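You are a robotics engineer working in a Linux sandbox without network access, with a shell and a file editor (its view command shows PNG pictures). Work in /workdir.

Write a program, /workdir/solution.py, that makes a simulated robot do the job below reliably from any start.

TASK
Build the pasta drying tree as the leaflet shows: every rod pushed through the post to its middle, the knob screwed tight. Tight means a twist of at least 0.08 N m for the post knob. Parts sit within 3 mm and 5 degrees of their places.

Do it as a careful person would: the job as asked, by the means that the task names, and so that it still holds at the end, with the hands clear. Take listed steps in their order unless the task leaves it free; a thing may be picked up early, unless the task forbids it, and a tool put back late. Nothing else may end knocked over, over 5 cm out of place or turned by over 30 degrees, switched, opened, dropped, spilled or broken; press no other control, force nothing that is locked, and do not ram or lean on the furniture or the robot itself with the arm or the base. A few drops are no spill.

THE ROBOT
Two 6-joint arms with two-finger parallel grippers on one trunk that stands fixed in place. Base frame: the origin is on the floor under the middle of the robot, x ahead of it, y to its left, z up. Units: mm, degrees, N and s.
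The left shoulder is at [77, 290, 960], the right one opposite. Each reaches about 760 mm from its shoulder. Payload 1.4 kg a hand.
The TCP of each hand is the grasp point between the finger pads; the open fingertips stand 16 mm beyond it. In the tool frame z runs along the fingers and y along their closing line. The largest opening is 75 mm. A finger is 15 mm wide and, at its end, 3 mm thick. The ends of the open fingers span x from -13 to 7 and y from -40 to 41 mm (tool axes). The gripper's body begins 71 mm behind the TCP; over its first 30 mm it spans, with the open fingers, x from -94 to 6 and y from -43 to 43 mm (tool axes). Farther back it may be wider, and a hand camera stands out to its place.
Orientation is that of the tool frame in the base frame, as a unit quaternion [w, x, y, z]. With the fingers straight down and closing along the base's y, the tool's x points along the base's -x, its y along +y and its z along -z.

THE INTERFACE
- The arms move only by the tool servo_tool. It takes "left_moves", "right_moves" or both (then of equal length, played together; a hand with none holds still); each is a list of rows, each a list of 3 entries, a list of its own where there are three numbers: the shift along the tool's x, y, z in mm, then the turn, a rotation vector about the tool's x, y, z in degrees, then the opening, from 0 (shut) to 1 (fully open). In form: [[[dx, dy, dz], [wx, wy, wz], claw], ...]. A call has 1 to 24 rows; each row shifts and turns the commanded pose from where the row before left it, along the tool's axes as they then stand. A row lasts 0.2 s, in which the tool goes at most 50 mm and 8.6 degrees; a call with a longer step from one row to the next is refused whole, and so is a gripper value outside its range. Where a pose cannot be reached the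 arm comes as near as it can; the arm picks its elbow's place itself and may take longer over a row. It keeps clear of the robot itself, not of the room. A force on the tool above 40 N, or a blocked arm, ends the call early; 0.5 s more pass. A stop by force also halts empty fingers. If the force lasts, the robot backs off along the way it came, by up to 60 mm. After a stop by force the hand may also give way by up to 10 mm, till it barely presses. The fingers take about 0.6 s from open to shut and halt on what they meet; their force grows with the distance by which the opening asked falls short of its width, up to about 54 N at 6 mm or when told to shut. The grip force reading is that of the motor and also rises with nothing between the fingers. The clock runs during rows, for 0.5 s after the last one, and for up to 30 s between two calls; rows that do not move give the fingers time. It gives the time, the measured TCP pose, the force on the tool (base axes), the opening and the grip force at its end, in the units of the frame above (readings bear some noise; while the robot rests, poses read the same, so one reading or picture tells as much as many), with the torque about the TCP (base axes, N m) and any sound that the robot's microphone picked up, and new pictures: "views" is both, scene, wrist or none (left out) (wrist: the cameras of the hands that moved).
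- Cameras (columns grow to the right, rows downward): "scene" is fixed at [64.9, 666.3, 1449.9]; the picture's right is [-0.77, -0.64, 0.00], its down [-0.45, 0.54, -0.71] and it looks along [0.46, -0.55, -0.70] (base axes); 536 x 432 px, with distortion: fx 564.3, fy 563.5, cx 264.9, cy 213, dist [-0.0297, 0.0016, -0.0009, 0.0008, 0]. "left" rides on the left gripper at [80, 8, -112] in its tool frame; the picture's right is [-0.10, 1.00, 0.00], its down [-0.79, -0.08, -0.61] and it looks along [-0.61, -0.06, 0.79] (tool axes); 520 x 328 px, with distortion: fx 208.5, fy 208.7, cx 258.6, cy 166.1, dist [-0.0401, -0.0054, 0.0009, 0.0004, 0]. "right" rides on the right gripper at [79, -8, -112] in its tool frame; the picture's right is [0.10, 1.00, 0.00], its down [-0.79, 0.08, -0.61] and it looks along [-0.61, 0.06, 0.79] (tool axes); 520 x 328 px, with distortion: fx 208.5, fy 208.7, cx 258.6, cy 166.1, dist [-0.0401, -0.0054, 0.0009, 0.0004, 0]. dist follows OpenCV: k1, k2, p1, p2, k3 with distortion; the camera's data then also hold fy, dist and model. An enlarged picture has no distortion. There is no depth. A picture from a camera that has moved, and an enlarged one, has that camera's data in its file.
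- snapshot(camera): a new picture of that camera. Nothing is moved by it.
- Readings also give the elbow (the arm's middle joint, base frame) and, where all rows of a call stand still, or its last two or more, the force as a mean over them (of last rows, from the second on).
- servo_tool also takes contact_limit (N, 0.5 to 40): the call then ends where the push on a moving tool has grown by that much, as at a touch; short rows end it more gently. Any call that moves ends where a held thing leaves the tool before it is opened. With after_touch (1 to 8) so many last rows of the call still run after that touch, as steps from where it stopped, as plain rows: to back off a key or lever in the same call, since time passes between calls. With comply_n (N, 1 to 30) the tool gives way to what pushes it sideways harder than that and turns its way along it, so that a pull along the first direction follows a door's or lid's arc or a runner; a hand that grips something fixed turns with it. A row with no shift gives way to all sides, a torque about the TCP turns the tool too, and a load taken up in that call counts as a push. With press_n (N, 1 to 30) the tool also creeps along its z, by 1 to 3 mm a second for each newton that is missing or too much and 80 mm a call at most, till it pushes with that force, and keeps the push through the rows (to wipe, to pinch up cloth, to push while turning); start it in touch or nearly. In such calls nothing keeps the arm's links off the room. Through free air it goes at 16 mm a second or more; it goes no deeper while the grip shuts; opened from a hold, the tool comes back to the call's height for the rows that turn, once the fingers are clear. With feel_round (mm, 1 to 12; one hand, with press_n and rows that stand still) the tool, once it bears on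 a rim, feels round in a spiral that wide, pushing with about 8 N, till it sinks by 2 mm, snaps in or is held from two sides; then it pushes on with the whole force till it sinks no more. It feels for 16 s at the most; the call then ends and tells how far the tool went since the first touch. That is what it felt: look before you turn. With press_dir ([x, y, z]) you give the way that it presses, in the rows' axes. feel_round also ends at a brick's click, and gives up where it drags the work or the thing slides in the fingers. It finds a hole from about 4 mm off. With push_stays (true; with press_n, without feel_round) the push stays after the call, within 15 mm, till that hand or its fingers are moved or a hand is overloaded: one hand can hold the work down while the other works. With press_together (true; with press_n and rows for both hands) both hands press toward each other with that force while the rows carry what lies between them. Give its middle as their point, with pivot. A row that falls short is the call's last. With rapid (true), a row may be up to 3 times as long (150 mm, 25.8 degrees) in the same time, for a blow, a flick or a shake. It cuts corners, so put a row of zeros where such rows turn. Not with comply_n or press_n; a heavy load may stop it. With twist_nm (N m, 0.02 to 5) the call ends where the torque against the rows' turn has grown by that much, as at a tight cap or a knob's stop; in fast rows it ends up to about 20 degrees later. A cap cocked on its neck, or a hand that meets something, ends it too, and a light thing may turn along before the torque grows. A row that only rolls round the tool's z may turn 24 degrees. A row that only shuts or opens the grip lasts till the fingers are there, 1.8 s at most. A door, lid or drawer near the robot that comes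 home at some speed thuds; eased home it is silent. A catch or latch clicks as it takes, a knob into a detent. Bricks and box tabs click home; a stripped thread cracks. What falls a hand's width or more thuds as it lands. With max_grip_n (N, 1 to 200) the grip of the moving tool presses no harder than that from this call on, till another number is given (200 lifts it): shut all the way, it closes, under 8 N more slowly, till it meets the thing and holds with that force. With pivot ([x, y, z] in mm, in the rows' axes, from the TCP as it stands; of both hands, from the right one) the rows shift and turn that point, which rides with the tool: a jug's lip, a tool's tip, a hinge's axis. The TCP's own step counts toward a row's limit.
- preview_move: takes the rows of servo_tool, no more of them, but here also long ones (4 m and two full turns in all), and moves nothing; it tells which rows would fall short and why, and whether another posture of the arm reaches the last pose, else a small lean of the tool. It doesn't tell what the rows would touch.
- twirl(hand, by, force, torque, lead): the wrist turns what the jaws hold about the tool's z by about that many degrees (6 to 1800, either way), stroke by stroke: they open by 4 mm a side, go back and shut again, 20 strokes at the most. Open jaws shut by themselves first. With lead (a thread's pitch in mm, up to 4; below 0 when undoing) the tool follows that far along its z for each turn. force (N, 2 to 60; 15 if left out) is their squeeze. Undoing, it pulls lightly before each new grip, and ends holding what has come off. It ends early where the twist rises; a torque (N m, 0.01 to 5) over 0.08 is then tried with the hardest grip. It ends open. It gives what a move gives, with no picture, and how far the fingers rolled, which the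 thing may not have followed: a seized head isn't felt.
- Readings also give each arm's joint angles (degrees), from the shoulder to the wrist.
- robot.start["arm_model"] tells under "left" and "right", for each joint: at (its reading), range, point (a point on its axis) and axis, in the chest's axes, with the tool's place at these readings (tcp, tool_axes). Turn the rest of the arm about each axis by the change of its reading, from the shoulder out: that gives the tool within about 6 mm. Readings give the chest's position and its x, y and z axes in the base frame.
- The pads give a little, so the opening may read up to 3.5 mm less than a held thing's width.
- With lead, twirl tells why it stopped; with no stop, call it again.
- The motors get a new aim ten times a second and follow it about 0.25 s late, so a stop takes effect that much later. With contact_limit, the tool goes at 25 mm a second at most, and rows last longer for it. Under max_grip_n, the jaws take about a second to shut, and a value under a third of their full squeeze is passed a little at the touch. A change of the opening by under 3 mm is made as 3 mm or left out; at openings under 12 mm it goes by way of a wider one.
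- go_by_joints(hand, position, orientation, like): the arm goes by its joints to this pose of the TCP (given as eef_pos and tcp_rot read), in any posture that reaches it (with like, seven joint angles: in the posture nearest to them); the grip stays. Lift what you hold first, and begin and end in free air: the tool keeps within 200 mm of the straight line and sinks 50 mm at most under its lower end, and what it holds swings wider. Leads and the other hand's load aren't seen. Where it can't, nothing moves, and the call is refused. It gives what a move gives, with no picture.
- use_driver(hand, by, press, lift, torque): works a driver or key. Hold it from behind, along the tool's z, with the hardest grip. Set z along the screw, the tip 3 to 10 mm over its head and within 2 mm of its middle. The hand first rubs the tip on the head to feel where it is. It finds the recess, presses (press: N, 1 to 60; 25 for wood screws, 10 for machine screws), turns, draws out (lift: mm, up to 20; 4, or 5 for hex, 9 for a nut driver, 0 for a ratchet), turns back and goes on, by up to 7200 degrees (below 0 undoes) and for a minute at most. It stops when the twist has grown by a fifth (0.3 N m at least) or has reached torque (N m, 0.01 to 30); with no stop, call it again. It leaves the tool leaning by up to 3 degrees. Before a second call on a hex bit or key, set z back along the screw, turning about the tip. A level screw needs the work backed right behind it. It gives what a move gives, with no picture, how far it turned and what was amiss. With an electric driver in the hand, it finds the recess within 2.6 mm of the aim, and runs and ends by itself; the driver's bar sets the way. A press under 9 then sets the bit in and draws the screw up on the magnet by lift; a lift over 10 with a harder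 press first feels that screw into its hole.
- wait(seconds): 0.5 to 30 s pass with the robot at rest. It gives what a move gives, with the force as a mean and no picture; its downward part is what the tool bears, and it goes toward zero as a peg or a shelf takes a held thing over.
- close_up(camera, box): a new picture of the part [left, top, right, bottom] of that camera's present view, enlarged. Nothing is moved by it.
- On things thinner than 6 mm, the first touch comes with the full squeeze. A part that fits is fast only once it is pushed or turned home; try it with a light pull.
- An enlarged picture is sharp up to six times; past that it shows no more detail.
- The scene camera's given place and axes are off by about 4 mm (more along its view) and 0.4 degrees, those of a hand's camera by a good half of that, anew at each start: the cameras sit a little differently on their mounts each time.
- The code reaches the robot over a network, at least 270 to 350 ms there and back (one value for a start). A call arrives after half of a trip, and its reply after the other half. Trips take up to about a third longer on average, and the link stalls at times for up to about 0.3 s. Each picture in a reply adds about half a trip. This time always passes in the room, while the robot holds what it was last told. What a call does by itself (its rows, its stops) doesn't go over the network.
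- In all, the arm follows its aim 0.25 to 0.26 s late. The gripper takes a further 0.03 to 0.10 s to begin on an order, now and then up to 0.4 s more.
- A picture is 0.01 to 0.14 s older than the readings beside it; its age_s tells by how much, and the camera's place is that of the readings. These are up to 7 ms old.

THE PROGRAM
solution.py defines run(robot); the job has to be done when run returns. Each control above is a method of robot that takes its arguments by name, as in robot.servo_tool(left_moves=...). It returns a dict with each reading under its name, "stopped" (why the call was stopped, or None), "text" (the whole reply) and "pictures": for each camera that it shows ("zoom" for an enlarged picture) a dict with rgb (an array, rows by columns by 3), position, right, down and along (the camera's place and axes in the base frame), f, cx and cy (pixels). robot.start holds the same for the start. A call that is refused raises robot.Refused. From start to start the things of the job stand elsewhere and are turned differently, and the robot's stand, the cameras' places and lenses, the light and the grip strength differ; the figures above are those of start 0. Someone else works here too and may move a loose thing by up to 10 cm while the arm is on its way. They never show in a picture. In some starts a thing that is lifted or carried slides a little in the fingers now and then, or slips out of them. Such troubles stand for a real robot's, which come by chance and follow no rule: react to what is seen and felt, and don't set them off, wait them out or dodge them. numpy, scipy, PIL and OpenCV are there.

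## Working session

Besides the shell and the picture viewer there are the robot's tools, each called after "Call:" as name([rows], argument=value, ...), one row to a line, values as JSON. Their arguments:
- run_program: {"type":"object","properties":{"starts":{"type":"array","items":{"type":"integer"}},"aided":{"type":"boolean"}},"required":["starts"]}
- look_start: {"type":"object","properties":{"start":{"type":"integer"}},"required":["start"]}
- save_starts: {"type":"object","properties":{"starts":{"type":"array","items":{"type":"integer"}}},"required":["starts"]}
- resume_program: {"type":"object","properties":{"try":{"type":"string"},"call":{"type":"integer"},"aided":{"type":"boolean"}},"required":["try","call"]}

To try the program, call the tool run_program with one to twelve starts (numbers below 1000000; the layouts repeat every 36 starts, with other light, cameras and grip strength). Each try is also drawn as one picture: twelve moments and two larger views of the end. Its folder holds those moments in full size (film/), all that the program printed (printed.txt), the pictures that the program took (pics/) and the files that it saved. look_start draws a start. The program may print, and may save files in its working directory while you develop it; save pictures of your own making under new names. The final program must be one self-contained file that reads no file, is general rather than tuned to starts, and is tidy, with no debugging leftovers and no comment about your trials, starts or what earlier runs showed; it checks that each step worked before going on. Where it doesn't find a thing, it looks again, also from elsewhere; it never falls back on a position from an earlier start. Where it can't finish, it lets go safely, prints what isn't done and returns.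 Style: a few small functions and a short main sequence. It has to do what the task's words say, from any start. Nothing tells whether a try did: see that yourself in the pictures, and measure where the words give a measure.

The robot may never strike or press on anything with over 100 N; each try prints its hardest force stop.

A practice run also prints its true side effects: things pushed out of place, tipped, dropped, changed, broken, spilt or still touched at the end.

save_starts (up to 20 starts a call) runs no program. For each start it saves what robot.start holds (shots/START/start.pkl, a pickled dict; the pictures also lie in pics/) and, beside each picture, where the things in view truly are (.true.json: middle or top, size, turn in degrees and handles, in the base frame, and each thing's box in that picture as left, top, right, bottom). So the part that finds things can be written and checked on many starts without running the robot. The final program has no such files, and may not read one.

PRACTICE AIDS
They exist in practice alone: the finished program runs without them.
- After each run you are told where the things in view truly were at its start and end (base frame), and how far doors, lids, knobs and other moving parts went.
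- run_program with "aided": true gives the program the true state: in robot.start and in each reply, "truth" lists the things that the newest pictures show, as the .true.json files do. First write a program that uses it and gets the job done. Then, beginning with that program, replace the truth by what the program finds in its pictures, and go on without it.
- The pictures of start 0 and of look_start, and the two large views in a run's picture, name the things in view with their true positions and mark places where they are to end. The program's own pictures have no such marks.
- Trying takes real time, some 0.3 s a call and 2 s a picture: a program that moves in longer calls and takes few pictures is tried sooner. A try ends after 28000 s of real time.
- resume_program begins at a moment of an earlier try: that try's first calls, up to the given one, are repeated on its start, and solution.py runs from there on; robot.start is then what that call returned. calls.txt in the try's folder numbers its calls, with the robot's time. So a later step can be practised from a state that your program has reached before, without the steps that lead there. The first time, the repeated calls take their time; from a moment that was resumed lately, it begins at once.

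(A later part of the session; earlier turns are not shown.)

```bash
cd /workdir; cat src/m1_geom.py src/m3_arm.py
```

```text
"""Builds the pasta drying tree: two feet, the post, eight rods and the knob.

Poses are 4 x 4 matrices in the base frame; units are mm, degrees, N and s.
Parts are measured by fitting their known outlines to edges in the pictures.
"""
import collections
import contextlib
import copy
import functools
import itertools

import cv2
import numpy as np
from numpy.linalg import inv, norm
from scipy.optimize import least_squares
from scipy.spatial.distance import cdist
from scipy.spatial.transform import Rotation


class Trouble(Exception):
    """A step did not work."""


class Missing(Trouble):
    """A part is not where it was last seen."""

    def __init__(self, part):
        super().__init__(f"the {part.name} is not where it was")
        self.part = part


# ---------------------------------------------------------------- frames

X, Y, Z = np.eye(3)


def shift(*p):
    T = np.eye(4)
    T[:3, 3] = p[0] if len(p) == 1 else p
    return T


def turn(axis, degrees):
    """A turn about an axis; an array of angles gives an array of poses."""
    vector = np.multiply.outer(np.radians(degrees), np.asarray(axis, float))
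    T = np.zeros(vector.shape[:-1] + (4, 4)) + np.eye(4)
    T[..., :3, :3] = cv2.Rodrigues(vector)[0] if vector.ndim == 1 else Rotation.from_rotvec(vector).as_matrix()
    return T


def twist(v):
    return shift(v[:3]) @ turn(v[3:6], 1)


def untwist(T):
    return np.r_[T[:3, 3], Rotation.from_matrix(T[:3, :3]).as_rotvec(degrees=True)]


def between(A, B, part):
    """The pose part of the way from A to B."""
    return A @ twist(part * untwist(inv(A) @ B))


def frame(origin, x, z):
    """The pose with this origin and z axis whose x axis is nearest to x."""
    T = shift(origin)
    y = unit(np.cross(z, x))
    T[:3, :3] = np.column_stack([np.cross(y, unit(z)), y, unit(z)])
    return T


def lifted(pose, height):
    return shift(0, 0, height) @ pose


def backed(pose, distance):
    return pose @ shift(0, 0, -distance)


def apply(T, points):
    return np.asarray(points) @ T[:3, :3].T + T[:3, 3]


def unit(v):
    return v / np.maximum(norm(v, axis=-1, keepdims=True), 1e-9)


def level(v):
    return unit(v * [1, 1, 0])


def heading(v):
    return np.degrees(np.arctan2(v[1], v[0]))


def wrap(degrees, period=360):
    return (degrees + period / 2) % period - period / 2


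def ramp(x, low, high):
    return np.clip((x - low) / (high - low), 0, 1)


def grid(*axes):
    return np.array(list(itertools.product(*axes)), float)


# ---------------------------------------------------------------- the kit

TABLE_Z, BOARD_Z = 740, 752
RACK_Y = (-195, -235, -275, -315, -355, 275, 315, 355)
RACK = [shift(0, y, 13) @ turn(Y, 90) for y in RACK_Y]     # rods, in the board's frame
CRADLE = frame([138, 143, 22], Z, -Y)                      # the post, in the board's frame
POST_R, POST_TOP, TENON = 18, 290, 22                      # the post's origin is at its shoulder
ROUNDING = 1                                               # of the wood's edges
HOLES = [shift(0, 0, 130 + 20 * i) @ turn(Z, a) @ turn(Y, 90)
         for i, a in enumerate((0, 90, 45, 135, 22.5, 112.5, 67.5, 157.5))]
ROD_R, ROD_END, ROD_RING = 5, 140, 26
KNOB = [(12, 0), (12, 13)], [(11, 13.5), (17, 20), (17, 29), (15, 32.5), (8, 38)]   # radius and height

# An outline is a table with a row for each edge point: place, tangent (anticlockwise
# round the thing as the eye sees it), the kind of edge, and whether the eye can see it.
WOOD, PALE, DARK, BLUE, CREASE, GREY = range(6)


def edges(points, tangents, kind, seen=True):
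    n = len(points)
    return np.column_stack([points, np.broadcast_to(tangents, (n, 3)),
                            np.broadcast_to(kind, n), np.broadcast_to(seen, n)])


def moved(T, outline):
    return np.column_stack([apply(T, outline[:, :3]), outline[:, 3:6] @ T[:3, :3].T, outline[:, 6:]])


def seen_at(T, shape):
    """The outline of a shape that has the pose T in the eye's frame."""
    return moved(T, shape(inv(T)[:3, 3]))


def line(a, b, n):
    return np.linspace(a, b, n + 2)[1:-1]


def circle(n):
    t = np.arange(n) * 2 * np.pi / n
    return np.column_stack([np.cos(t), np.sin(t), 0 * t])


def ridge(points, n1, n2, eye, kind, radius=0):
    """The edge, rounded to a radius, between two faces with the normals n1 and n2."""
    a, b = ((unit(eye - points) * n).sum(1, keepdims=True) for n in (n1, n2))
    front, back = np.maximum(a, b)[:, 0], np.minimum(a, b)[:, 0]
    bulge = unit(np.where(a * b > 0, n1 + n2, n1 * np.abs(b) + n2 * np.abs(a)))
    return edges(points + radius * (bulge - n1 - n2), np.cross(n1, n2) * np.sign(a - b),
                 np.where(back > 0, CREASE, kind), (front > .1) & ((back < 0) | (back > .15)))


def flanks(r, z0, z1, n, eye, kind):
    """The two sides of a cylinder along z."""
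    spread = np.degrees(np.arccos(min(1, r / norm(eye[:2]))))
    feet = [(s, r * turn(Z, heading(eye) + s * spread)[:3, 0]) for s in (1, -1)]
    return np.vstack([edges(line(p + z0 * Z, p + z1 * Z, n), s * Z, kind) for s, p in feet])


def block(low, high, counts, eye, kind):
    corner, out = np.array([low, high], float), []
    for (k, i, j), a, b in itertools.product(((0, 1, 2), (1, 2, 0), (2, 0, 1)), (0, 1), (0, 1)):
        ends = corner.copy()
        ends[:, i], ends[:, j] = corner[a, i], corner[b, j]
        out.append(ridge(line(*ends, counts[k]), np.eye(3)[i] * (2 * a - 1),
                         np.eye(3)[j] * (2 * b - 1), eye, kind, ROUNDING))
    return np.vstack(out)


def only(outline, keep):
    outline[:, 7] *= keep
    return outline


def behind_block(points, eye, low, high):
    """Whether a block lies between each point and the eye."""
    ray = eye - points
    a, b = ((np.array(corner) - points) / np.where(np.abs(ray) < 1e-6, 1e-6, ray) for corner in (low, high))
    return np.maximum(np.minimum(a, b).max(1), 0) < np.maximum(a, b).min(1)


def behind_balls(points, eye, balls):
    """Whether one of the balls lies between each point and the eye."""
    ray, reach = unit(points - eye), norm(points - eye, axis=1)
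    along = np.clip(ray @ (balls[:, :3] - eye).T, 0, reach[:, None] - 6)
    square = ((balls[:, :3] - eye) ** 2).sum(1) - 2 * along * (ray @ (balls[:, :3] - eye).T) + along ** 2
    return (square < balls[:, 3] ** 2).any(1)


def turned_shape(profiles, eye, n, kind):
    """The outline of convex bodies turned about z."""
    to_eye = inv(frame(eye, X + .3 * Y + .1 * Z, -eye))

    def flat(points):
        local = apply(to_eye, points)
        return np.float32(local[:, :2] / local[:, 2:] * 1e3)

    bodies = [np.vstack([r * circle(48) + z * Z for r, z in profile]) for profile in profiles]
    hulls = [b[cv2.convexHull(flat(b), clockwise=True, returnPoints=False)[:, 0]] for b in bodies]
    out = []
    for hull in hulls:
        side = np.roll(hull, -1, 0) - hull
        run = np.r_[0, np.cumsum(norm(np.roll(flat(hull), -1, 0) - flat(hull), axis=1))]
        k, part = np.divmod(np.interp(np.arange(n) / n * run[-1], run, np.arange(len(run))), 1)
        points = hull[k.astype(int)] + part[:, None] * side[k.astype(int)]
        others = [flat(h) for h in hulls if h is not hull]
        free = [all(cv2.pointPolygonTest(h, tuple(p.tolist()), False) < 0 for h in others) for p in flat(points)]
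        out.append(edges(points, unit(side[k.astype(int)]), kind, free))
    return np.vstack(out)


def fingers_shape(eye):
    """The open fingers in the tool's frame, as the hand's own camera sees them."""
    sides = [([-5.2, 37.5, 14.9], [-43.3, 37.5, -40.5]), ([8.4, 43.9, -15.4], [7.2, 40.8, 7]),
             ([9.2, 58.4, -52.4], [8.4, 43.9, -15.4])]
    return np.vstack([edges(line(a, b, 10) * [1, s, 1], s * unit(np.subtract(b, a)) * [1, s, 1], GREY)
                      for a, b in sides for s in (1, -1)])


def knob_shape(eye):
    return turned_shape(KNOB, eye, 40, WOOD)


def board_shape(eye):
    plate = block([-170, -400, -12], [170, 400, 0], (14, 36, 0), eye, BLUE)
    rods = [moved(T, rod_shape(apply(inv(T), eye), 12)) for T in RACK]
    post = moved(CRADLE, post_shape(apply(inv(CRADLE), eye), 16, 4))
    return np.vstack([only(plate, plate[:, 6] == BLUE), post] + rods)


def foot_shape(eye, notch_up):
    """A foot along x, about its middle."""
    out = []
    for low, high in ((-110, -22.4), (22.4, 110)):
        b = block([low, -22, -12], [high, 22, 12], (14, 7, 2), eye, WOOD)
        at_notch = np.abs(b[:, 0]) < 23.5
        b[at_notch, 6] = CREASE
        out.append(only(b, ~at_notch | notch_up & (b[:, 2] > 10.9)))
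    top = 0 if notch_up else 12
    u, v = (12.4, 8.4) if notch_up else (8.4, 12.4)
    for s in (1, -1):
        out.append(ridge(line([-22, 22 * s, top], [22, 22 * s, top], 6), Z, s * Y, eye, WOOD, ROUNDING))
        out.append(edges(line([s * u, -v, top], [s * u, v, top], 5), s * Y, DARK, eye[2] > top))
        out.append(edges(line([-u, s * v, top], [u, s * v, top], 5), -s * X, DARK, eye[2] > top))
    out = np.vstack(out)
    return only(out, ~(behind_block(out[:, :3], eye, [-109, -21, -11], [-23.5, 21, 11])
                       | behind_block(out[:, :3], eye, [23.5, -21, -11], [109, 21, 11])))


def feet_shape(eye):
    """Both feet when they are joined, with the cross foot along x."""
    out = []
    for T, notch_up in ((np.eye(4), False), (turn(Z, 90), True)):
        own_eye = apply(inv(T), eye)
        foot = foot_shape(own_eye, notch_up)
        mortise = (foot[:, 6] == DARK) & (foot[:, 2] > 11)
        free = ~behind_block(foot[:, :3], own_eye, [-23.5, -110, -12], [23.5, 110, 12.5])
        out.append(moved(T, only(foot, mortise | free)))
    return np.vstack(out)


def post_shape(eye, along=50, round_hole=12):
    out = [flanks(POST_R, 0, POST_TOP, along, eye, WOOD)]
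    c = circle(2 * round_hole)
    for z, up in ((0, -Z), (POST_TOP, Z)):
        rim = ridge(POST_R * c + z * Z, c, up, eye, WOOD, ROUNDING)
        out.append(only(rim, rim[:, 6] == WOOD))
    c = circle(round_hole)
    mouth = 5.27 * c + np.outer(np.sqrt(POST_R ** 2 - (5.27 * c[:, 1]) ** 2), Z)
    normal = mouth * [0, 1, 1] / POST_R
    for hole, flip in itertools.product(HOLES, (0, 180)):
        T = hole @ turn(X, flip)
        facing = (unit(apply(inv(T), eye) - mouth) * normal).sum(1)
        out.append(moved(T, edges(mouth, np.cross(normal, c), DARK, facing > .25)))
    tenon = block([-12, -8, -TENON], [12, 8, 0], (round_hole // 2,) * 3, eye, WOOD)
    ray = eye - tenon[:, :3]
    at_shoulder = tenon[:, :2] - ray[:, :2] * tenon[:, 2:3] / ray[:, 2:]
    out.append(only(tenon, (tenon[:, 2] < -.5) & ((eye[2] < 0) | (norm(at_shoulder, axis=1) > POST_R + 1))))
    return np.vstack(out)


def rod_shape(eye, along=70):
    """A rod along z, about its middle."""
    c, out = circle(max(6, along // 4)), [flanks(ROD_R, 2 - ROD_END, ROD_END - 2, along, eye, PALE)]
    for s in (1, -1):
        tip = ridge(3.2 * c + s * ROD_END * Z, unit(c + s * Z), s * Z, eye, PALE)
        out.append(only(tip, tip[:, 6] == PALE))
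    for ring, s in itertools.product((ROD_RING, -ROD_RING), (1, -1)):
        points = ROD_R * c + (ring + s) * Z
        out.append(edges(points, np.cross(c, s * Z), DARK, (unit(eye - points) * c).sum(1) > .45))
    return np.vstack(out)


# ---------------------------------------------------------------- the arms

JOINT_RANGE = np.array([(-146, 95), (-86, 116), (16, 173), (-86, 86), (4, 176), (-116, 116)])
DEAD_BAND = np.array([.3, .9, .55, .5, .4, .45])           # how far friction lets a joint trail
STIFFNESS = np.array([80, 80, 80, 10, 10, 10]) * np.radians(1)     # of the joints, in N m a degree
FLANGE = shift(166.3, 0, -44) @ turn(Y, 90)
FULL_OPEN = 75
CLEAR = 55                                                 # how far a hand backs away from what it has touched


def chain(a, b, radius, end_radius=None):
    """Balls (x, y, z, radius) that fill a rod from a to b."""
    ends = np.array([[*a, radius], [*b, end_radius or radius]], float)
    return np.linspace(*ends, int(norm(ends[0, :3] - ends[1, :3]) / max(6, ends[:, 3].min())) + 2)


def carried(T, balls):
    out = np.einsum("...ij,nj->...ni", T[..., :3, :3], balls[:, :3]) + T[..., None, :3, 3]
    return np.concatenate([out, np.broadcast_to(balls[:, 3:], out.shape[:-1] + (1,))], -1)


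def hand_pose(place, azimuth, pitch, roll=0):
    """The tool pointing that way and that far down; at no roll its camera hangs below it."""
    return shift(place) @ turn(Z, azimuth) @ turn(Y, 90 + pitch) @ turn(Z, roll)


UPPER_ARM = chain([0, 0, 60], [0, 0, 264], 42)
FOREARM = np.vstack([chain([0, 0, 0], [50, 0, 60], 42), chain([70, 0, 60], [245, 0, 60], 36)])
WRIST = np.vstack([chain([0, 0, 0], [74, 0, 50], 38), chain([74, 0, 0], [74, 0, 50], 38)])


def hand_balls(opening, side):
    balls = [chain([-44, 0, -160], [-44, 0, -105], 34), chain([0, 0, -126], [70, 6 * side, -122], 12),
             [[86, 8 * side, -120, 22]]]
    for s in (1, -1):
        y = s * opening / 2
        balls += [chain([-74, 23 * s, -84], [-14, 23 * s, -84], 24),
                  chain([-3, y + 2 * s, 10], [-6, y + 7 * s, -58], 7, 13),
                  chain([-16, y + 4 * s, -12], [-46, y + 7 * s, -48], 9, 14),
                  chain([-30, y + 8 * s, -60], [-84, y + 5 * s, -66], 14)]
    return np.vstack(balls)


class Arm:
    """One arm with its hand and camera. Joint angles and poses are true ones, not as read."""

    def __init__(self, robot, name):
        self.robot, self.name, self.side = robot, name, 1 if name == "left" else -1
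        self.base_as_read = shift(60, 300 * self.side, 960)
        self.base = self.usual_base = self.base_as_read     # pictures shift the base to suit the present posture
        self.doubt = 1                                      # of that shift: 1 after a long move, near 0 after a look
        self.offset = np.zeros(6)
        self.take_reading(robot.start)
        self.rest()
        self.rows, self.opening, self.holds, self.partner = [], FULL_OPEN, None, None
        self.press = None                                   # a point in the tool's frame and the force to exert there
        self.way_out = None                                 # a free pose that it can go straight back to
        picture = robot.start["pictures"][name]
        self.camera = self.camera_as_read = inv(self.as_read) @ camera_pose(picture)
        self.balance = white_balance(picture["rgb"])
        self.wide = View(picture, np.eye(4), self.balance)

    def links(self, q):
        q, s = np.asarray(q, float).T, self.side
        upper = self.base @ turn(Z, -s * q[0]) @ shift(20, 0, 0) @ turn(Y, q[1])
        fore = upper @ shift(0, 0, 264) @ turn(Y, q[2] - 90)
        wrist = fore @ shift(245, 0, 60) @ turn(Y, q[3])
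        return upper, fore, wrist, wrist @ shift(74, 0, 0) @ turn(Z, s * (q[4] - 90)) @ turn(X, -s * q[5]) @ FLANGE

    def fk(self, q):
        return self.links(q)[3]

    def ik(self, T):
        """The joint angles for a pose; not a number where it is too far."""
        hand = inv(self.base) @ T @ inv(FLANGE)
        swing = heading(hand[:3, 3])
        hand = turn(Z, -swing) @ hand
        pitch, yaw, roll = Rotation.from_matrix(hand[:3, :3]).as_euler("YZX", degrees=True)
        x, _, z = hand[:3, 3] - [20, 0, 0] - 74 * turn(Y, pitch)[:3, 0]
        a, b, c = 264, np.hypot(245, 60), np.hypot(x, z)
        if not 30 < c < a + b:
            return np.full(6, np.nan)
        lean = heading([z, x]) - np.degrees(np.arccos((a * a + c * c - b * b) / (2 * a * c)))
        bend = heading([245, 60]) + np.degrees(np.arccos((c * c - a * a - b * b) / (2 * a * b)))
        return np.array([-self.side * swing, lean, bend, wrap(pitch - lean - bend + 90),
                         90 + self.side * yaw, -self.side * roll])

    def slack(self, q):
        """How far the joints are from the ends of their ranges."""
        read = np.nan_to_num(q, nan=999) - self.offset
        return np.minimum(read - JOINT_RANGE[:, 0], JOINT_RANGE[:, 1] - read).min(-1)

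    def balls(self, q, opening=None, load=np.zeros((0, 4))):
        hand = np.vstack([hand_balls(self.opening if opening is None else opening, self.side), load])
        return np.concatenate([carried(T, b) for T, b in zip(self.links(q), (UPPER_ARM, FOREARM, WRIST, hand))], -2)

    @property
    def load(self):
        return carried(self.holds.lies, self.holds.balls) if self.holds else np.zeros((0, 4))

    def bulk(self):
        return self.balls(self.q, load=self.load)

    def take_reading(self, reply):
        w, x, y, z = reply[self.name + "_tcp_rot"]
        self.as_read = shift(reply[self.name + "_eef_pos"])
        self.as_read[:3, :3] = Rotation.from_quat([x, y, z, w]).as_matrix()
        self.q_read = self.ik(self.base @ inv(self.base_as_read) @ self.as_read)
        self.width = reply[self.name + "_width"]
        self.force = np.array(reply[self.name + "_wrist_force"]) #dev

    @property
    def q(self):
        return self.q_read + self.offset

    @property
    def tool(self):
        return self.fk(self.q)

    def sag(self, q):
        """How far each joint has to be set off to bear what the hand holds, and to press as it should."""
        loads = [self.press] if self.press else []
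        if self.holds:
            loads.append((apply(self.holds.lies, self.holds.balls[:, :3].mean(0)), self.holds.weight * Z))
        tools = self.fk(q + np.eye(7, 6))
        work = sum((tools @ [*point, 1])[:, :3] @ force for point, force in loads) + np.zeros(7)
        return np.degrees(work[:6] - work[6]) / 1000 / STIFFNESS

    def plan(self, path):
        """Adds rows that lead the joints along a path, each a dead band ahead of where it is wanted."""
        for q in np.asarray(path) - self.offset:
            self.lead = np.clip(self.lead + 6 * (q - self.goal), -DEAD_BAND, DEAD_BAND)
            aim = self.base_as_read @ inv(self.base) @ self.fk(q + self.lead + self.sag(q + self.offset))
            step = untwist(inv(self.aim) @ aim)
            count = int(max(norm(step[:3]) / 48, norm(step[3:]) / 8.3)) + 1
            for left in range(count, 0, -1):
                step = (untwist(inv(self.aim) @ aim) / left).round(4)
                self.rows.append([step[:3].tolist(), step[3:].tolist(), self.opening / FULL_OPEN])
                self.aim = self.aim @ twist(step)
            self.doubt = min(1, self.doubt + np.abs(q - self.goal).max() / 60)
            self.goal = q

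    def play(self, path, **options):
        self.plan(path)
        rows, self.rows, self.doubt, fell_short = self.rows, [], max(self.doubt, .3), False
        for first in range(0, len(rows), 24):
            reply = self.robot.servo_tool(**{self.name + "_moves": rows[first:first + 24]}, **options)
            self.take_reading(reply)
            self.partner.take_reading(reply)
            if reply["stopped"]:
                self.rest()
                self.confirm()
                raise Trouble(f"the {self.name} arm was stopped: {reply['stopped']}")
            fell_short |= "out of reach" in reply["text"]
        if fell_short:
            self.confirm()

    def rest(self):
        self.aim, self.goal, self.lead = self.as_read, self.q_read, np.zeros(6)

    def confirm(self):
        """States the commanded pose outright, for a long chain of steps drifts; failing that, the present pose."""
        for _ in range(2):
            x, y, z, w = Rotation.from_matrix(self.aim[:3, :3]).as_quat()
            try:
                return self.take_reading(self.robot.go_by_joints(
                    hand=self.name, position=self.aim[:3, 3].tolist(), orientation=[w, x, y, z]))
            except self.robot.Refused:
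                self.rest()

    @property
    def wanted(self):
        return self.fk(self.goal + self.offset)

    def straight(self, poses, step):
        """Joint angles along straight lines through the poses, so many mm a row."""
        path = []
        for A, B in zip(poses, poses[1:]):
            move = untwist(inv(A) @ B)
            count = int(max(norm(move[:3]), 4 * norm(move[3:])) / step) + 1
            path += [self.ik(A @ twist(move * (k + 1) / count)) for k in range(count)]
        if self.slack(np.array(path)).min() < -1.5:
            raise Trouble(f"out of the {self.name} arm's reach")

    def glide(self, *poses, step=12, **options):
        path = self.straight([self.wanted, *poses], step)
        self.play(np.vstack([path, path[-1]]), **options)

    def settle(self, pose, tolerance):
        """Makes up for what friction kept the tool short of a pose."""
        for _ in range(3):
            if norm((pose - self.tool)[:3, 3]) > tolerance:
                self.glide(shift((pose - self.tool)[:3, 3] * .8) @ self.wanted)

    def close_in(self, end, run_up):
        """Comes to a pose from a run-up in the joints, so that each stops out of a steady motion."""
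        b = self.ik(end)
        out = np.linspace(self.goal + self.offset, b + run_up, 4)[1:]
        self.play(np.vstack([out, np.linspace(b + run_up, b, 6), b]))

    def run_up(self, start, end):
        step = self.ik(start) - self.ik(end)
        return np.copysign(np.maximum(np.abs(step), 1.2), step)

    def sweep(self, *stations):
        """Goes by the joints through the stations, easing in and out."""
        stations = [self.goal + self.offset, *stations]
        path = []
        for a, b in zip(stations, stations[1:]):
            count = int(np.abs(b - a).max() / 5) + 3
            path += [a + (b - a) * (1 - np.cos(np.pi * (k + 1) / count)) / 2 for k in range(count)]
        self.play(path + [path[-1]])

    def set_fingers(self, opening, **options):
        """Opens or shuts the fingers with the joints at ease, so that none of them jumps."""
        self.goal, self.lead = self.q_read, np.zeros(6)
        self.plan([self.q])
        self.opening = opening
        self.play([self.q] * 2, **options)
        log('  fingers', self.name, opening, self.width) #dev

    def camera_at(self, q_read):
        return self.fk(q_read + self.offset) @ self.camera

    def look(self, at=None):
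        """A picture; enlarged to just these points, if any are given."""
        pose = self.camera_at(self.q_read)
        if at is None:
            picture = self.robot.snapshot(camera=self.name)["pictures"][self.name]
        else:
            picture = self.robot.close_up(camera=self.name, box=self.wide.box(apply(inv(pose), at)))["pictures"]["zoom"]
        view = View(picture, pose, self.balance, picture["f"] / self.wide.focal[0])
        view.arm, view.q_read = self, self.q_read
        return view
```

```bash
cd /workdir; cat src/m4_cell.py src/m5_see.py
```

```text
# ---------------------------------------------------------------- the work place

FOOT = dict(
    balls=np.vstack([chain([-100, y, 0], [100, y, 0], 14) for y in (-10, 10)]),
    weight=1.5, width=44, opening=62, grip=200, resting=shift(0, 0, 12), plan=(1, 18),
    grasps=[shift(45, 0, 9) @ turn(Z, flip) @ turn(Y, 180 - lean) for flip, lean in grid((0, 180), (0, 15, 30, -15))])
FEET = dict(FOOT, balls=np.vstack([FOOT["balls"], carried(turn(Z, 90), FOOT["balls"])]), grasps=[])
POST = dict(
    balls=np.vstack([grid([0], [0], np.arange(12, POST_TOP, 12), [POST_R + 1]), grid((-4, 4), [0], (-14, -4), [14])]),
    weight=2.1, width=36, opening=50, grip=200, resting=frame([-134, 0, 18], Z, X), plan=(1, 20),
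    grasps=[turn(Z, round_) @ hand_pose([0, 0, height], 180, lean) @ shift(0, 0, -8)
            for height, lean in ((68, 17), (68, 23), (130, 0), (190, 10)) for round_ in range(-90, 90, 4)])
ROD = dict(
    balls=chain([0, 0, -136], [0, 0, 136], 6),
    weight=.15, width=10, opening=28, grip=20, resting=frame([0, 0, 6], -Z, X), plan=(2, 10),
    grasps=[shift(0, 0, 80) @ turn(Y, 90 + lean) @ turn(Z, 180) @ shift(0, 0, -7) for lean in (-15, 0, 15, 30)])
BALL = dict(
    balls=np.array([[0, 0, 8, 14], [0, 0, 24, 18.]]),
    weight=.15, width=34, opening=54, grip=15, resting=np.eye(4), plan=(1, 22),
    grasps=[hand_pose([0, 0, 24], 0, pitch) for pitch in (42, 65, 90)])


class Part:
    """A part of the kit: its outline, the balls that fill it, and where it was last seen."""

    def __init__(self, name, shape, balls, weight, width, opening, grip, resting, plan, grasps):
        self.name, self.shape, self.balls, self.weight = name, shape, balls, weight
        self.width, self.opening, self.grip = width, opening, grip
        self.resting = resting                  # its pose when it lies on the board
        self.plan = plan                        # its colour class and its height when it lies
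        self.grasps = grasps                    # the tool's poses in its frame
        self.lies, self.on = None, None         # its pose on what bears it: a hand, another part or nothing
        self.askew = False                      # whether its height and tilt are open to doubt
        self.last_hold = None                   # the arm that let go of it, and that tool's pose in its frame

    @property
    def known(self):
        return self.lies is not None and (not isinstance(self.on, Part) or self.on.known)

    @property
    def pose(self):
        return frame_of(self.on) @ self.lies

    def put(self, pose, on=None):
        self.askew &= on is None
        if isinstance(self.on, Arm):
            self.on.holds, self.last_hold = None, (self.on, inv(self.lies))
        if isinstance(on, Arm):
            on.holds = self
        self.lies, self.on = None if pose is None else inv(frame_of(on)) @ pose, on


def frame_of(thing):
    return np.eye(4) if thing is None else thing.tool if isinstance(thing, Arm) else thing.pose


NOTHING = np.zeros((0, 4))
TRAVEL = np.array([1, 1, 1, .6, .6, .5])        # how much each joint counts toward a way's length


def gap(a, b):
    return (cdist(a[:, :3], b[:, :3]) - a[:, 3:] - b[:, 3]).min(initial=999)


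class Cell:
    """The robot, the board and the parts."""

    def __init__(self, robot):
        self.robot = robot
        self.arms = self.left, self.right = Arm(robot, "left"), Arm(robot, "right")
        self.left.partner, self.right.partner = self.right, self.left
        self.lower = Part("lower foot", lambda eye: foot_shape(eye, True), **FOOT)
        self.cross = Part("cross foot", lambda eye: foot_shape(eye, False), **FOOT)
        self.feet = Part("pair of feet", feet_shape, **FEET)
        self.post = Part("post", post_shape, **POST)
        self.knob = Part("knob", knob_shape, **BALL)
        self.rods = [Part("rod", rod_shape, **ROD) for _ in RACK]
        self.parts = [self.lower, self.cross, self.post, self.knob] + self.rods
        self.board, self.site = None, None      # site: where the lower foot is to lie
        self.random = np.random.default_rng(0)

    def things(self, *ignore):
        """The balls of all parts that are in no hand."""
        return np.vstack([NOTHING] + [carried(p.pose, p.balls) for p in self.parts
                                      if p.known and not isinstance(p.on, Arm) and p not in ignore])

    def clearance(self, arm, q, obstacles, opening=None, load=NOTHING):
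        """How far the arm and its load are from everything else, for each row of joint angles."""
        balls = arm.balls(np.atleast_2d(q), opening, load)
        upper, links = len(UPPER_ARM), len(UPPER_ARM) + len(FOREARM) + len(WRIST)
        hand = balls.shape[1] - len(load)
        (x, y, z), r = np.moveaxis(apply(inv(self.board), balls[..., :3]), -1, 0), balls[..., 3]
        board, leaflet = z + 6, 210 + .3 * z - x
        wall, side_table = np.maximum(y + 416, -280 - x), np.maximum(480 - y, z - 220)
        trunk = norm(np.maximum(balls[..., [0, 2]] - [166, 890], 0), axis=-1)
        room = np.min([board, wall, side_table, leaflet, trunk], 0) - r
        room[:, links:] = np.minimum(room, balls[..., 0] - r - 120)[:, links:]     # a hand stays before the shoulders
        return np.array([min(near, gap(b, obstacles), gap(b[links:], b[:upper]), gap(b[hand:], b[:links]))
                         for b, near in zip(balls, room[:, upper:].min(1))])

    def route(self, arm, goal, margin=22):
        """Stations on a free way to these joint angles. Near its ends the way may be as tight as they are."""
        start, obstacles = arm.q, np.vstack([self.things(), arm.partner.bulk()])

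        def room(q):
            return self.clearance(arm, q, obstacles, load=arm.load)

        def free(qs):
            need = np.minimum(margin, np.min([c + .6 * np.abs(qs - q).max(1) for q, c in tight], 0))
            return all((room(qs[k::4]) >= need[k::4]).all() for k in range(min(4, len(qs))))

        def joined(a, b):
            return free(np.linspace(a, b, int(norm((a - b) * TRAVEL) / 2) + 4))

        def nearest(ways, q):
            return min(ways, key=lambda way: norm((way[-1] - q) * TRAVEL))

        def shortened(way):
            ahead = next(k for k in range(len(way) - 1, 0, -1) if k == 1 or joined(way[0], way[k]))
            return [way[ahead]] + (shortened(way[ahead:]) if ahead < len(way) - 1 else [])

        tight = [(q, min(margin, room(q)[0] - 2)) for q in (start, goal)]
        if joined(start, goal):
            return [goal]
        out, home = [[start]], [[goal]]         # ways that lead away from either end
        for k in range(1200):
            aim = start + self.random.random() * (goal - start) + self.random.normal(0, min(40, 10 + k / 6), 6)
            ways = (out, home)[k % 2]
            way = nearest(ways, aim)
            via = way[-1] + (aim - way[-1]) * min(1, 18 / norm((aim - way[-1]) * TRAVEL))
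            if arm.slack(via) > 3 and joined(way[-1], via):
                ways.append(way + [via])
                first, second = nearest(out, via), nearest(home, via)
                if joined(first[-1], second[-1]):
                    return shortened(first + second[::-1])
        if margin > 15:
            return self.route(arm, goal, 13)
        raise Trouble(f"no free way for the {arm.name} arm")

    def travel(self, arm, pose):
        """Takes the tool to a pose round all obstacles."""
        arm.base, arm.way_out = arm.usual_base, None
        goal = arm.ik(pose)
        if arm.slack(goal) < 0 or self.clearance(arm, goal, self.things())[0] < -4:
            raise Trouble(f"out of the {arm.name} arm's reach")
        arm.sweep(*self.route(arm, goal))
        arm.confirm()
        arm.way_out, arm.doubt = pose, 1

    def parking(self, arm):
        y = np.clip(310 * arm.side, self.board[1, 3] - 310, self.board[1, 3] + 410)
        return hand_pose([255, y, 1015], -15 * arm.side, 76)

    def park(self, arm, partner_may_yield=True):
        try:
            if norm(untwist(inv(self.parking(arm)) @ arm.tool)) > 25:
                self.travel(arm, self.parking(arm))
        except Trouble:
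            if not partner_may_yield:
                raise
            self.park(arm.partner, False)
            self.park(arm, False)

    def parked(self, arm):
        """The room that a parked arm takes, with some to spare."""
        return arm.balls(arm.ik(self.parking(arm)), FULL_OPEN) + [0, 0, 0, 20]

    def merit(self, arm, poses, obstacles, opening, load=NOTHING):
        """How comfortably the arm takes all these poses beside its parked partner; below zero where it cannot."""
        q = list(itertools.takewhile(lambda q: arm.slack(q) > 2, map(arm.ik, poses)))
        if len(q) < len(poses):
            return -99
        obstacles = np.vstack([obstacles, self.parked(arm.partner)])
        slack, room = arm.slack(np.array(q)).min(), self.clearance(arm, q, obstacles, opening, load).min()
        return min(slack - 3, 2 * room + 4, 8 + min(slack, 25) / 2 + min(room, 12))


# ---------------------------------------------------------------- the first look round

SURVEY = [(290, 270, 1000, 0, 90, 0), (360, 170, 980, -100, 90, 40), (380, 120, 890, -40, 50, 100),
          (330, 220, 890, -60, 50, -40), (400, 100, 890, -10, 60, 0),
          (390, 40, 910, -40, 90, -70), (350, 90, 920, -80, 100, -60), (270, 80, 960, 10, 50, 110)]


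def find_mount(arm, views):
    """How far the camera sits from its given place, by where the open fingers show in its pictures."""
    own = [copy.copy(view) for view in views if view.arm is arm]
    for view in own:
        view.pose = arm.camera_as_read
    fit = Fit(own, lambda x: [(inv(shift(x)), fingers_shape)], [3, 3, 3], (6, 3.5, 2, 1))
    return fit.x if fit.share > .7 else np.zeros(3)


def calibrate(cell, sightings, mounts):
    """Fits each arm's joint offsets, base and camera mount, and the board's place, to sightings of the board."""
    expected = np.ravel([np.r_[np.zeros(9), mount, np.zeros(3)] for mount in mounts])
    spread = np.array([.7, .7, .7, 3, 3, 3, 15, 15, 4, .5, .5, 1, .3, .3, .3] * 2)
    usual = [arm.ik(hand_pose([380, 250 * arm.side, 800], 0, 90)) for arm in cell.arms]
    terms = []
    for view, fit in sightings:
        seen = inv(view.pose) @ fit.poses[0]
        wobble = np.array([untwist(inv(seen) @ twist(d) @ seen) for d in np.diag([.7, .7, .7, .15, .15, .15])])
        terms.append((view, inv(seen), np.linalg.cholesky(inv(2 * inv(fit.information) + wobble.T @ wobble))))

    def misfit(x):
        astray = []
        for arm, own, q in zip(cell.arms, x[:30].reshape(2, 15), usual):
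            arm.offset, arm.camera = own[:6], twist(own[9:]) @ arm.camera_as_read
            arm.base = arm.usual_base = shift(own[6:9]) @ arm.base_as_read
            astray += list((arm.fk(q + arm.offset) - arm.fk(q))[:3, 3] + own[6:9])
        cell.board = shift(x[30], x[31], BOARD_Z) @ turn(Z, x[32])
        errors = np.array([untwist(unseen @ inv(view.arm.camera_at(view.q_read)) @ cell.board) @ weight
                           for view, unseen, weight in terms])
        errors /= (1 + (errors ** 2).sum(1, keepdims=True) / 30) ** .35
        return np.r_[errors.ravel(), (x[:30] - expected) / spread, np.array(astray) / 3]

    misfit(least_squares(misfit, np.r_[expected, cell.board[:2, 3], 0], x_scale="jac", max_nfev=30).x)


def calibrate_on(cell, views):
    mounts = [find_mount(arm, views) for arm in cell.arms]
    sightings = [(view, sight_board(view, cell.board)) for view in views]
    for reaches in ((9, 4.5, 2), (4.5, 2, 2), None):
        sightings = [(view, fit) for view, fit in sightings if fit and fit.share > .5]
        log('sightings', [(v.arm.name[0], round(float(f.share), 2)) for v, f in sightings]) #dev
        if min(sum(view.arm is arm for view, _ in sightings) for arm in cell.arms) < 3:
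            raise Trouble("the board was not found")
        calibrate(cell, sightings, mounts)
        for view in views:
            view.pose = view.arm.camera_at(view.q_read)
        if reaches:
            sightings = [(view, fit_board(view, cell.board, reaches)) for view in views]


def look_round(cell, stops):
    """Pictures of the board from several sides, by both hands."""
    views = []
    for arm in cell.arms:
        cell.park(arm.partner)
        for x, y, z, azimuth, pitch, roll in stops:
            pose = hand_pose([x, y * arm.side, z], azimuth * arm.side, pitch, roll * arm.side)
            with contextlib.suppress(Trouble):
                if not cell.rods[0].known or cell.merit(arm, [pose], cell.things(), FULL_OPEN) > 18:
                    cell.travel(arm, pose)
                    views.append(arm.look())
    cell.park(cell.right)
    return views


def fit_part(part, views, guess, spread, reaches):
    return Fit(views, lambda x: [(guess @ twist(x), part.shape)], spread, reaches)


def attitudes(cell, part):
    """The ways in which a part may lie at a place where it shows from above."""
    if part is cell.post:
        return [turn(Z, end) @ part.resting @ turn(Z, spin) for end, spin in grid((0, 180), (0, 45, 90, 135))]
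    if part is cell.knob:
        return [part.resting] + [shift(0, 0, 17) @ turn(Z, a) @ turn(Y, 78) @ shift(0, 0, -20) for a in range(0, 360, 45)]
    return [part.resting @ turn(X, tilt) for tilt in (0, 22, -22)]


def likely_places(cell, views, part, floor):
    """Places on that level where the pictures agree on a part's colour, and a map of that agreement."""
    colour, height = part.plan
    plans = np.array([plan_view(view, floor + height) for view in views])
    x, y, _ = apply(inv(cell.board), MAP).T
    on_table = (x > -290) & (x < 185) & (np.abs(y) < 470)
    plan = (plans[..., colour].sum(0) / (plans.sum((0, 3)) + .5)) ** 2 * on_table.reshape(plans.shape[1:3])
    balls = carried(part.resting, part.balls)

    def template(x, y):
        outside = (cdist(np.column_stack([x, y]), balls[:, :2]) - balls[:, 3]).min(1)
        return ((outside < -1) - .6 * ((outside > 2) & (outside < 11)))[:, None]

    extent = CELL * int(np.abs(balls[:, :2]).max() / CELL + 9)
    places = best_matches(plan[..., None], template, extent, [0] if part is cell.knob else np.arange(-90, 90, 4), 3)
    return [shift(floor * Z) @ place for place in places], plan.ravel()


def search(cell, views, part):
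    """The likeliest pose of a lying part anywhere on the table, and how well the pictures bear it out."""
    def judged(guess):
        filled = plan[cdist(apply(guess, part.balls[:, :3])[:, :2], MAP[:, :2]).argmin(1)].mean()
        if filled < .2 or gap(carried(guess, part.balls), known) < -12:
            return 0, guess
        fit = fit_part(part, views, guess, [8, 8, 8, 8, 4, 4], (9, 6, 4, 2))
        return fit.count / (fit.shows.sum() + 12) * ramp(filled, .1, .5), fit.poses[0]

    known, found = cell.things(part), []
    views = [view.without(known[known[:, 2] < BOARD_Z + 50]) for view in views]
    for floor in (BOARD_Z, TABLE_Z):
        places, plan = likely_places(cell, views, part, floor)
        for attitude in attitudes(cell, part):
            if all(worth < .6 for worth, _ in found):
                found += [judged(place @ attitude) for place in places]
    log('    candidates', part.name, np.sort([int(100 * w) for w, _ in found])[::-1][:8]) #dev
    return max(found, key=lambda option: option[0])


def note_found(part, pose):
    """Notes where a part lies; flat on the board or on the table, if it nearly does."""
    z = Z if part.resting[2, 2] > .5 else level(pose[:3, 2])
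    flats = [frame([*pose[:2, 3], floor + part.resting[2, 3]], pose[:3, 0], z) for floor in (BOARD_Z, TABLE_Z)]
    flats = [flat for flat in flats if np.abs(untwist(inv(flat) @ pose)).max() < 5]
    part.put(flats[0] if flats else pose)
    part.askew = not flats


def find(cell, parts, views=()):
    """Finds lying parts, and looks again from more sides while some are missing."""
    views, parts = list(views), list(parts)
    for part in parts:
        part.put(None)
    for stops in ([], SURVEY[:4], SURVEY[4:], [np.add(stop, [-30, 60, 40, 0, 0, 0]) for stop in SURVEY]):
        views += look_round(cell, stops) if stops else []
        while parts and views:
            (worth, pose), part = max(((search(cell, views, part), part) for part in parts), key=lambda o: o[0][0])
            if worth < .45:
                log('search fails', part.name, untwist(pose), round(worth, 2)) #dev
                break
            note_found(part, pose)
            log('search', part.name, untwist(pose), round(worth, 2), part.askew, truth(part)) #dev
            parts.remove(part)
        if not parts:
            return
    raise Trouble(f"the {parts[0].name} was not found")


def survey(cell):
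    """Finds the board and all parts, and calibrates both arms on the way."""
    pictures = cell.robot.start["pictures"].values()
    first = [sight_board(View(p, camera_pose(p), white_balance(p["rgb"]))) for p in pictures]
    places = [fit.poses[0][:2, 3] for fit in first if fit]
    cell.board = shift(*(np.median(places, 0) if places else (400, 0)), BOARD_Z)
    views = look_round(cell, SURVEY)
    calibrate_on(cell, views)
    cell.post.put(cell.board @ CRADLE)
    for rod, place in zip(cell.rods, RACK):
        rod.put(cell.board @ place)
    find(cell, [cell.lower, cell.cross, cell.knob], views)


# ---------------------------------------------------------------- keeping track of parts

ARM_DOUBT = np.array([2.5, 2.5, 2.5, .5, .5, .5])


def freedom(thing):
    """The frame in which an arm or a part may be off, by how much as a rule, and by how much after a mishap."""
    if isinstance(thing, Arm):
        return thing.tool, thing.doubt * ARM_DOUBT, thing.doubt * ARM_DOUBT * 1.5
    if isinstance(thing.on, Arm):
        return np.eye(4), (1.5, .6, 1.5, 1.2, 1.5, .8), (6, .5, 6, 3, 6, 1)
    if thing.on:
        on_axis = shift(*-thing.lies[:2, 3], 0) @ thing.lies
        return on_axis, (.3, .3, 3, .6, .6, 0), (0, 0, 12, 0, 0, 0)
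    if thing.askew:
        return shift(thing.lies[:3, 3]), (2.5, 2.5, 2.5, 2, 2, 2), (10, 10, 5, 5, 5, 5)
    lean = .6 * (thing.name == "post" and thing.lies[2, 2] > .9)       # it is loose in its socket
    return shift(thing.lies[:3, 3]), (2.5, 2.5, 0, lean, lean, 2), (14, 14, 0, 2.5 * lean, 2.5 * lean, 6)


def displaced(thing, state, v):
    pivot = freedom(thing)[0]
    return pivot @ twist(v) @ inv(pivot) @ state


def unhidden(cell, part):
    """A part's outline without what the other parts hide."""
    balls = np.vstack([NOTHING] + [carried(p.pose, p.balls) for p in cell.parts if p is not part and p.known])
    balls = carried(inv(part.pose), balls[balls[:, 2] > apply(part.pose, part.balls[:, :3])[:, 2].min() - 30])
    balls = balls[cdist(balls[:, :3], part.balls[:, :3]).min(1) < 160]

    def shape(eye):
        outline = part.shape(eye)
        outline = outline[outline[:, 7] > 0]
        return only(outline, ~behind_balls(outline[:, :3], eye, balls))
    return shape


def fit_state(views, start, shapes, reaches):
    """Fits the poses of some arms and parts to the views; start has each one's pose on what bears it."""
    arms, pivots = [thing for thing in start if isinstance(thing, Arm)], [freedom(thing)[0] for thing in start]
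    chains = [(pivot, inv(pivot) @ state) for pivot, state in zip(pivots, start.values())]
    fixed = {part.on: frame_of(part.on) for part in shapes}
    as_taken = [(arm, arm.tool, [view for view in views if view.arm is arm]) for arm in arms]

    def state(x):
        return {thing: a @ twist(v) @ b for thing, (a, b), v in zip(start, chains, x.reshape(-1, 6))}

    def model(x):
        poses = state(x)
        for part in shapes:
            poses[part] = poses.get(part.on, fixed[part.on]) @ poses[part]
        return [(tool @ inv(poses[arm]) @ poses[part], shapes[part], *own)
                for arm, tool, own in as_taken for part in shapes]

    fit = Fit(views, model, np.ravel([freedom(thing)[1] for thing in start]), reaches)
    fit.state, fit.pairs = state(fit.x), list(itertools.product(arms, shapes))
    fit.things = model(fit.x) #dev
    return fit


def weak(fit):
    """The arms and parts whose outlines lie badly on the pictures."""
    supports = [fit.support(k) for k in range(len(fit.pairs))]
    return [thing for pair, (found, shown) in zip(fit.pairs, supports) if found < .6 * shown - 2 for thing in pair]


def observe(cell, views, *parts, guesses=()):
    """Measures parts (bearers first) and the arms that took the views; guesses are other places for the parts.

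    Gives the doubt that remains of the last part's pose."""
    shapes = {part: unhidden(cell, part) for part in parts}
    start = {**{view.arm: view.arm.tool for view in views}, **{part: part.lies for part in parts}}
    wide, coarse = [view for view in views if view.zoom < 1.01], (7, 4, 2)
    fits = [fit_state(wide, {**start, **guess}, shapes, coarse) for guess in [{}, *guesses]]
    best = max(fits, key=lambda fit: fit.score)
    scores = [int(f.score) for f in fits] #dev
    for _ in range(24):
        if suspects := weak(best):
            thing = suspects[cell.random.integers(len(suspects))]
            guess = {thing: displaced(thing, start[thing], cell.random.normal(0, freedom(thing)[2]))}
            fit = fit_state(wide, {**best.state, **guess}, shapes, coarse)
            best = fit if fit.score > best.score + 4 else best
            scores.append(int(fit.score)) #dev
    fit = fit_state(views, best.state, shapes, (2.5, 1.5, .8))
    noted(views, fit, start, scores) #dev
    for part in parts:
        found, shown = fit.support(*[k for k, pair in enumerate(fit.pairs) if pair[1] is part])
        if found < max(12, .42 * shown):
            raise Missing(part)
    for thing, pose in fit.state.items():
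        if isinstance(thing, Arm):
            thing.base, thing.doubt = pose @ inv(thing.tool) @ thing.base, .03
        else:
            thing.lies = pose
    return np.sqrt(np.diag(inv(fit.information)))[-6:]


def viewpoints(cell, eye, marks, wanted, keep_out, margin):
    """Poses from which a hand's camera sees the marks from about one of the wanted directions, best first."""
    options, wanted, focus = [], unit(np.array(wanted, float)), marks.mean(0)
    hiding = eye.partner.bulk()
    for _ in range(3000):
        ideal = wanted[cell.random.integers(len(wanted))]
        way, far = unit(ideal + cell.random.normal(0, cell.random.uniform(.1, .7), 3)), cell.random.uniform(125, 320)
        camera = (frame(focus + far * way, cell.random.normal(size=3), -way)
                  @ turn(Y, cell.random.uniform(-28, 28)) @ turn(X, -20))
        q = eye.ik(camera @ inv(eye.camera))
        if eye.slack(q) > 4:
            hidden = behind_balls(marks, camera[:3, 3], hiding).mean()
            options.append((6 * norm(way - ideal) + 6 * hidden + far / 50 + norm((q - eye.q) * TRAVEL) / 150, q))
    obstacles = np.vstack([cell.things(), hiding, keep_out])
    for _, q in sorted(options, key=lambda option: option[0]):
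        if cell.clearance(eye, q, obstacles)[0] > margin:
            yield eye.fk(q)


def watch(cell, arm, tools, opening, place, wanted, keep_out):
    """Takes the other hand's camera to where it sees a place while this hand goes through these poses."""
    eye, q = arm.partner, [arm.ik(backed(tool, d)) for tool in tools for d in (0, CLEAR)]
    keep_out = np.vstack([keep_out] + [arm.balls(q, opening) for q in q if np.isfinite(q).all()])
    for margin in (22, 22, 18, 18, 14, 14):
        for pose in itertools.islice(viewpoints(cell, eye, round_about(place, 12), wanted, keep_out, margin), 4):
            with contextlib.suppress(Trouble):
                return cell.travel(eye, pose)
    raise Trouble(f"the {eye.name} hand finds no place to look from")


def round_about(point, size):
    return point + size * np.vstack([np.eye(3), -np.eye(3)])
```

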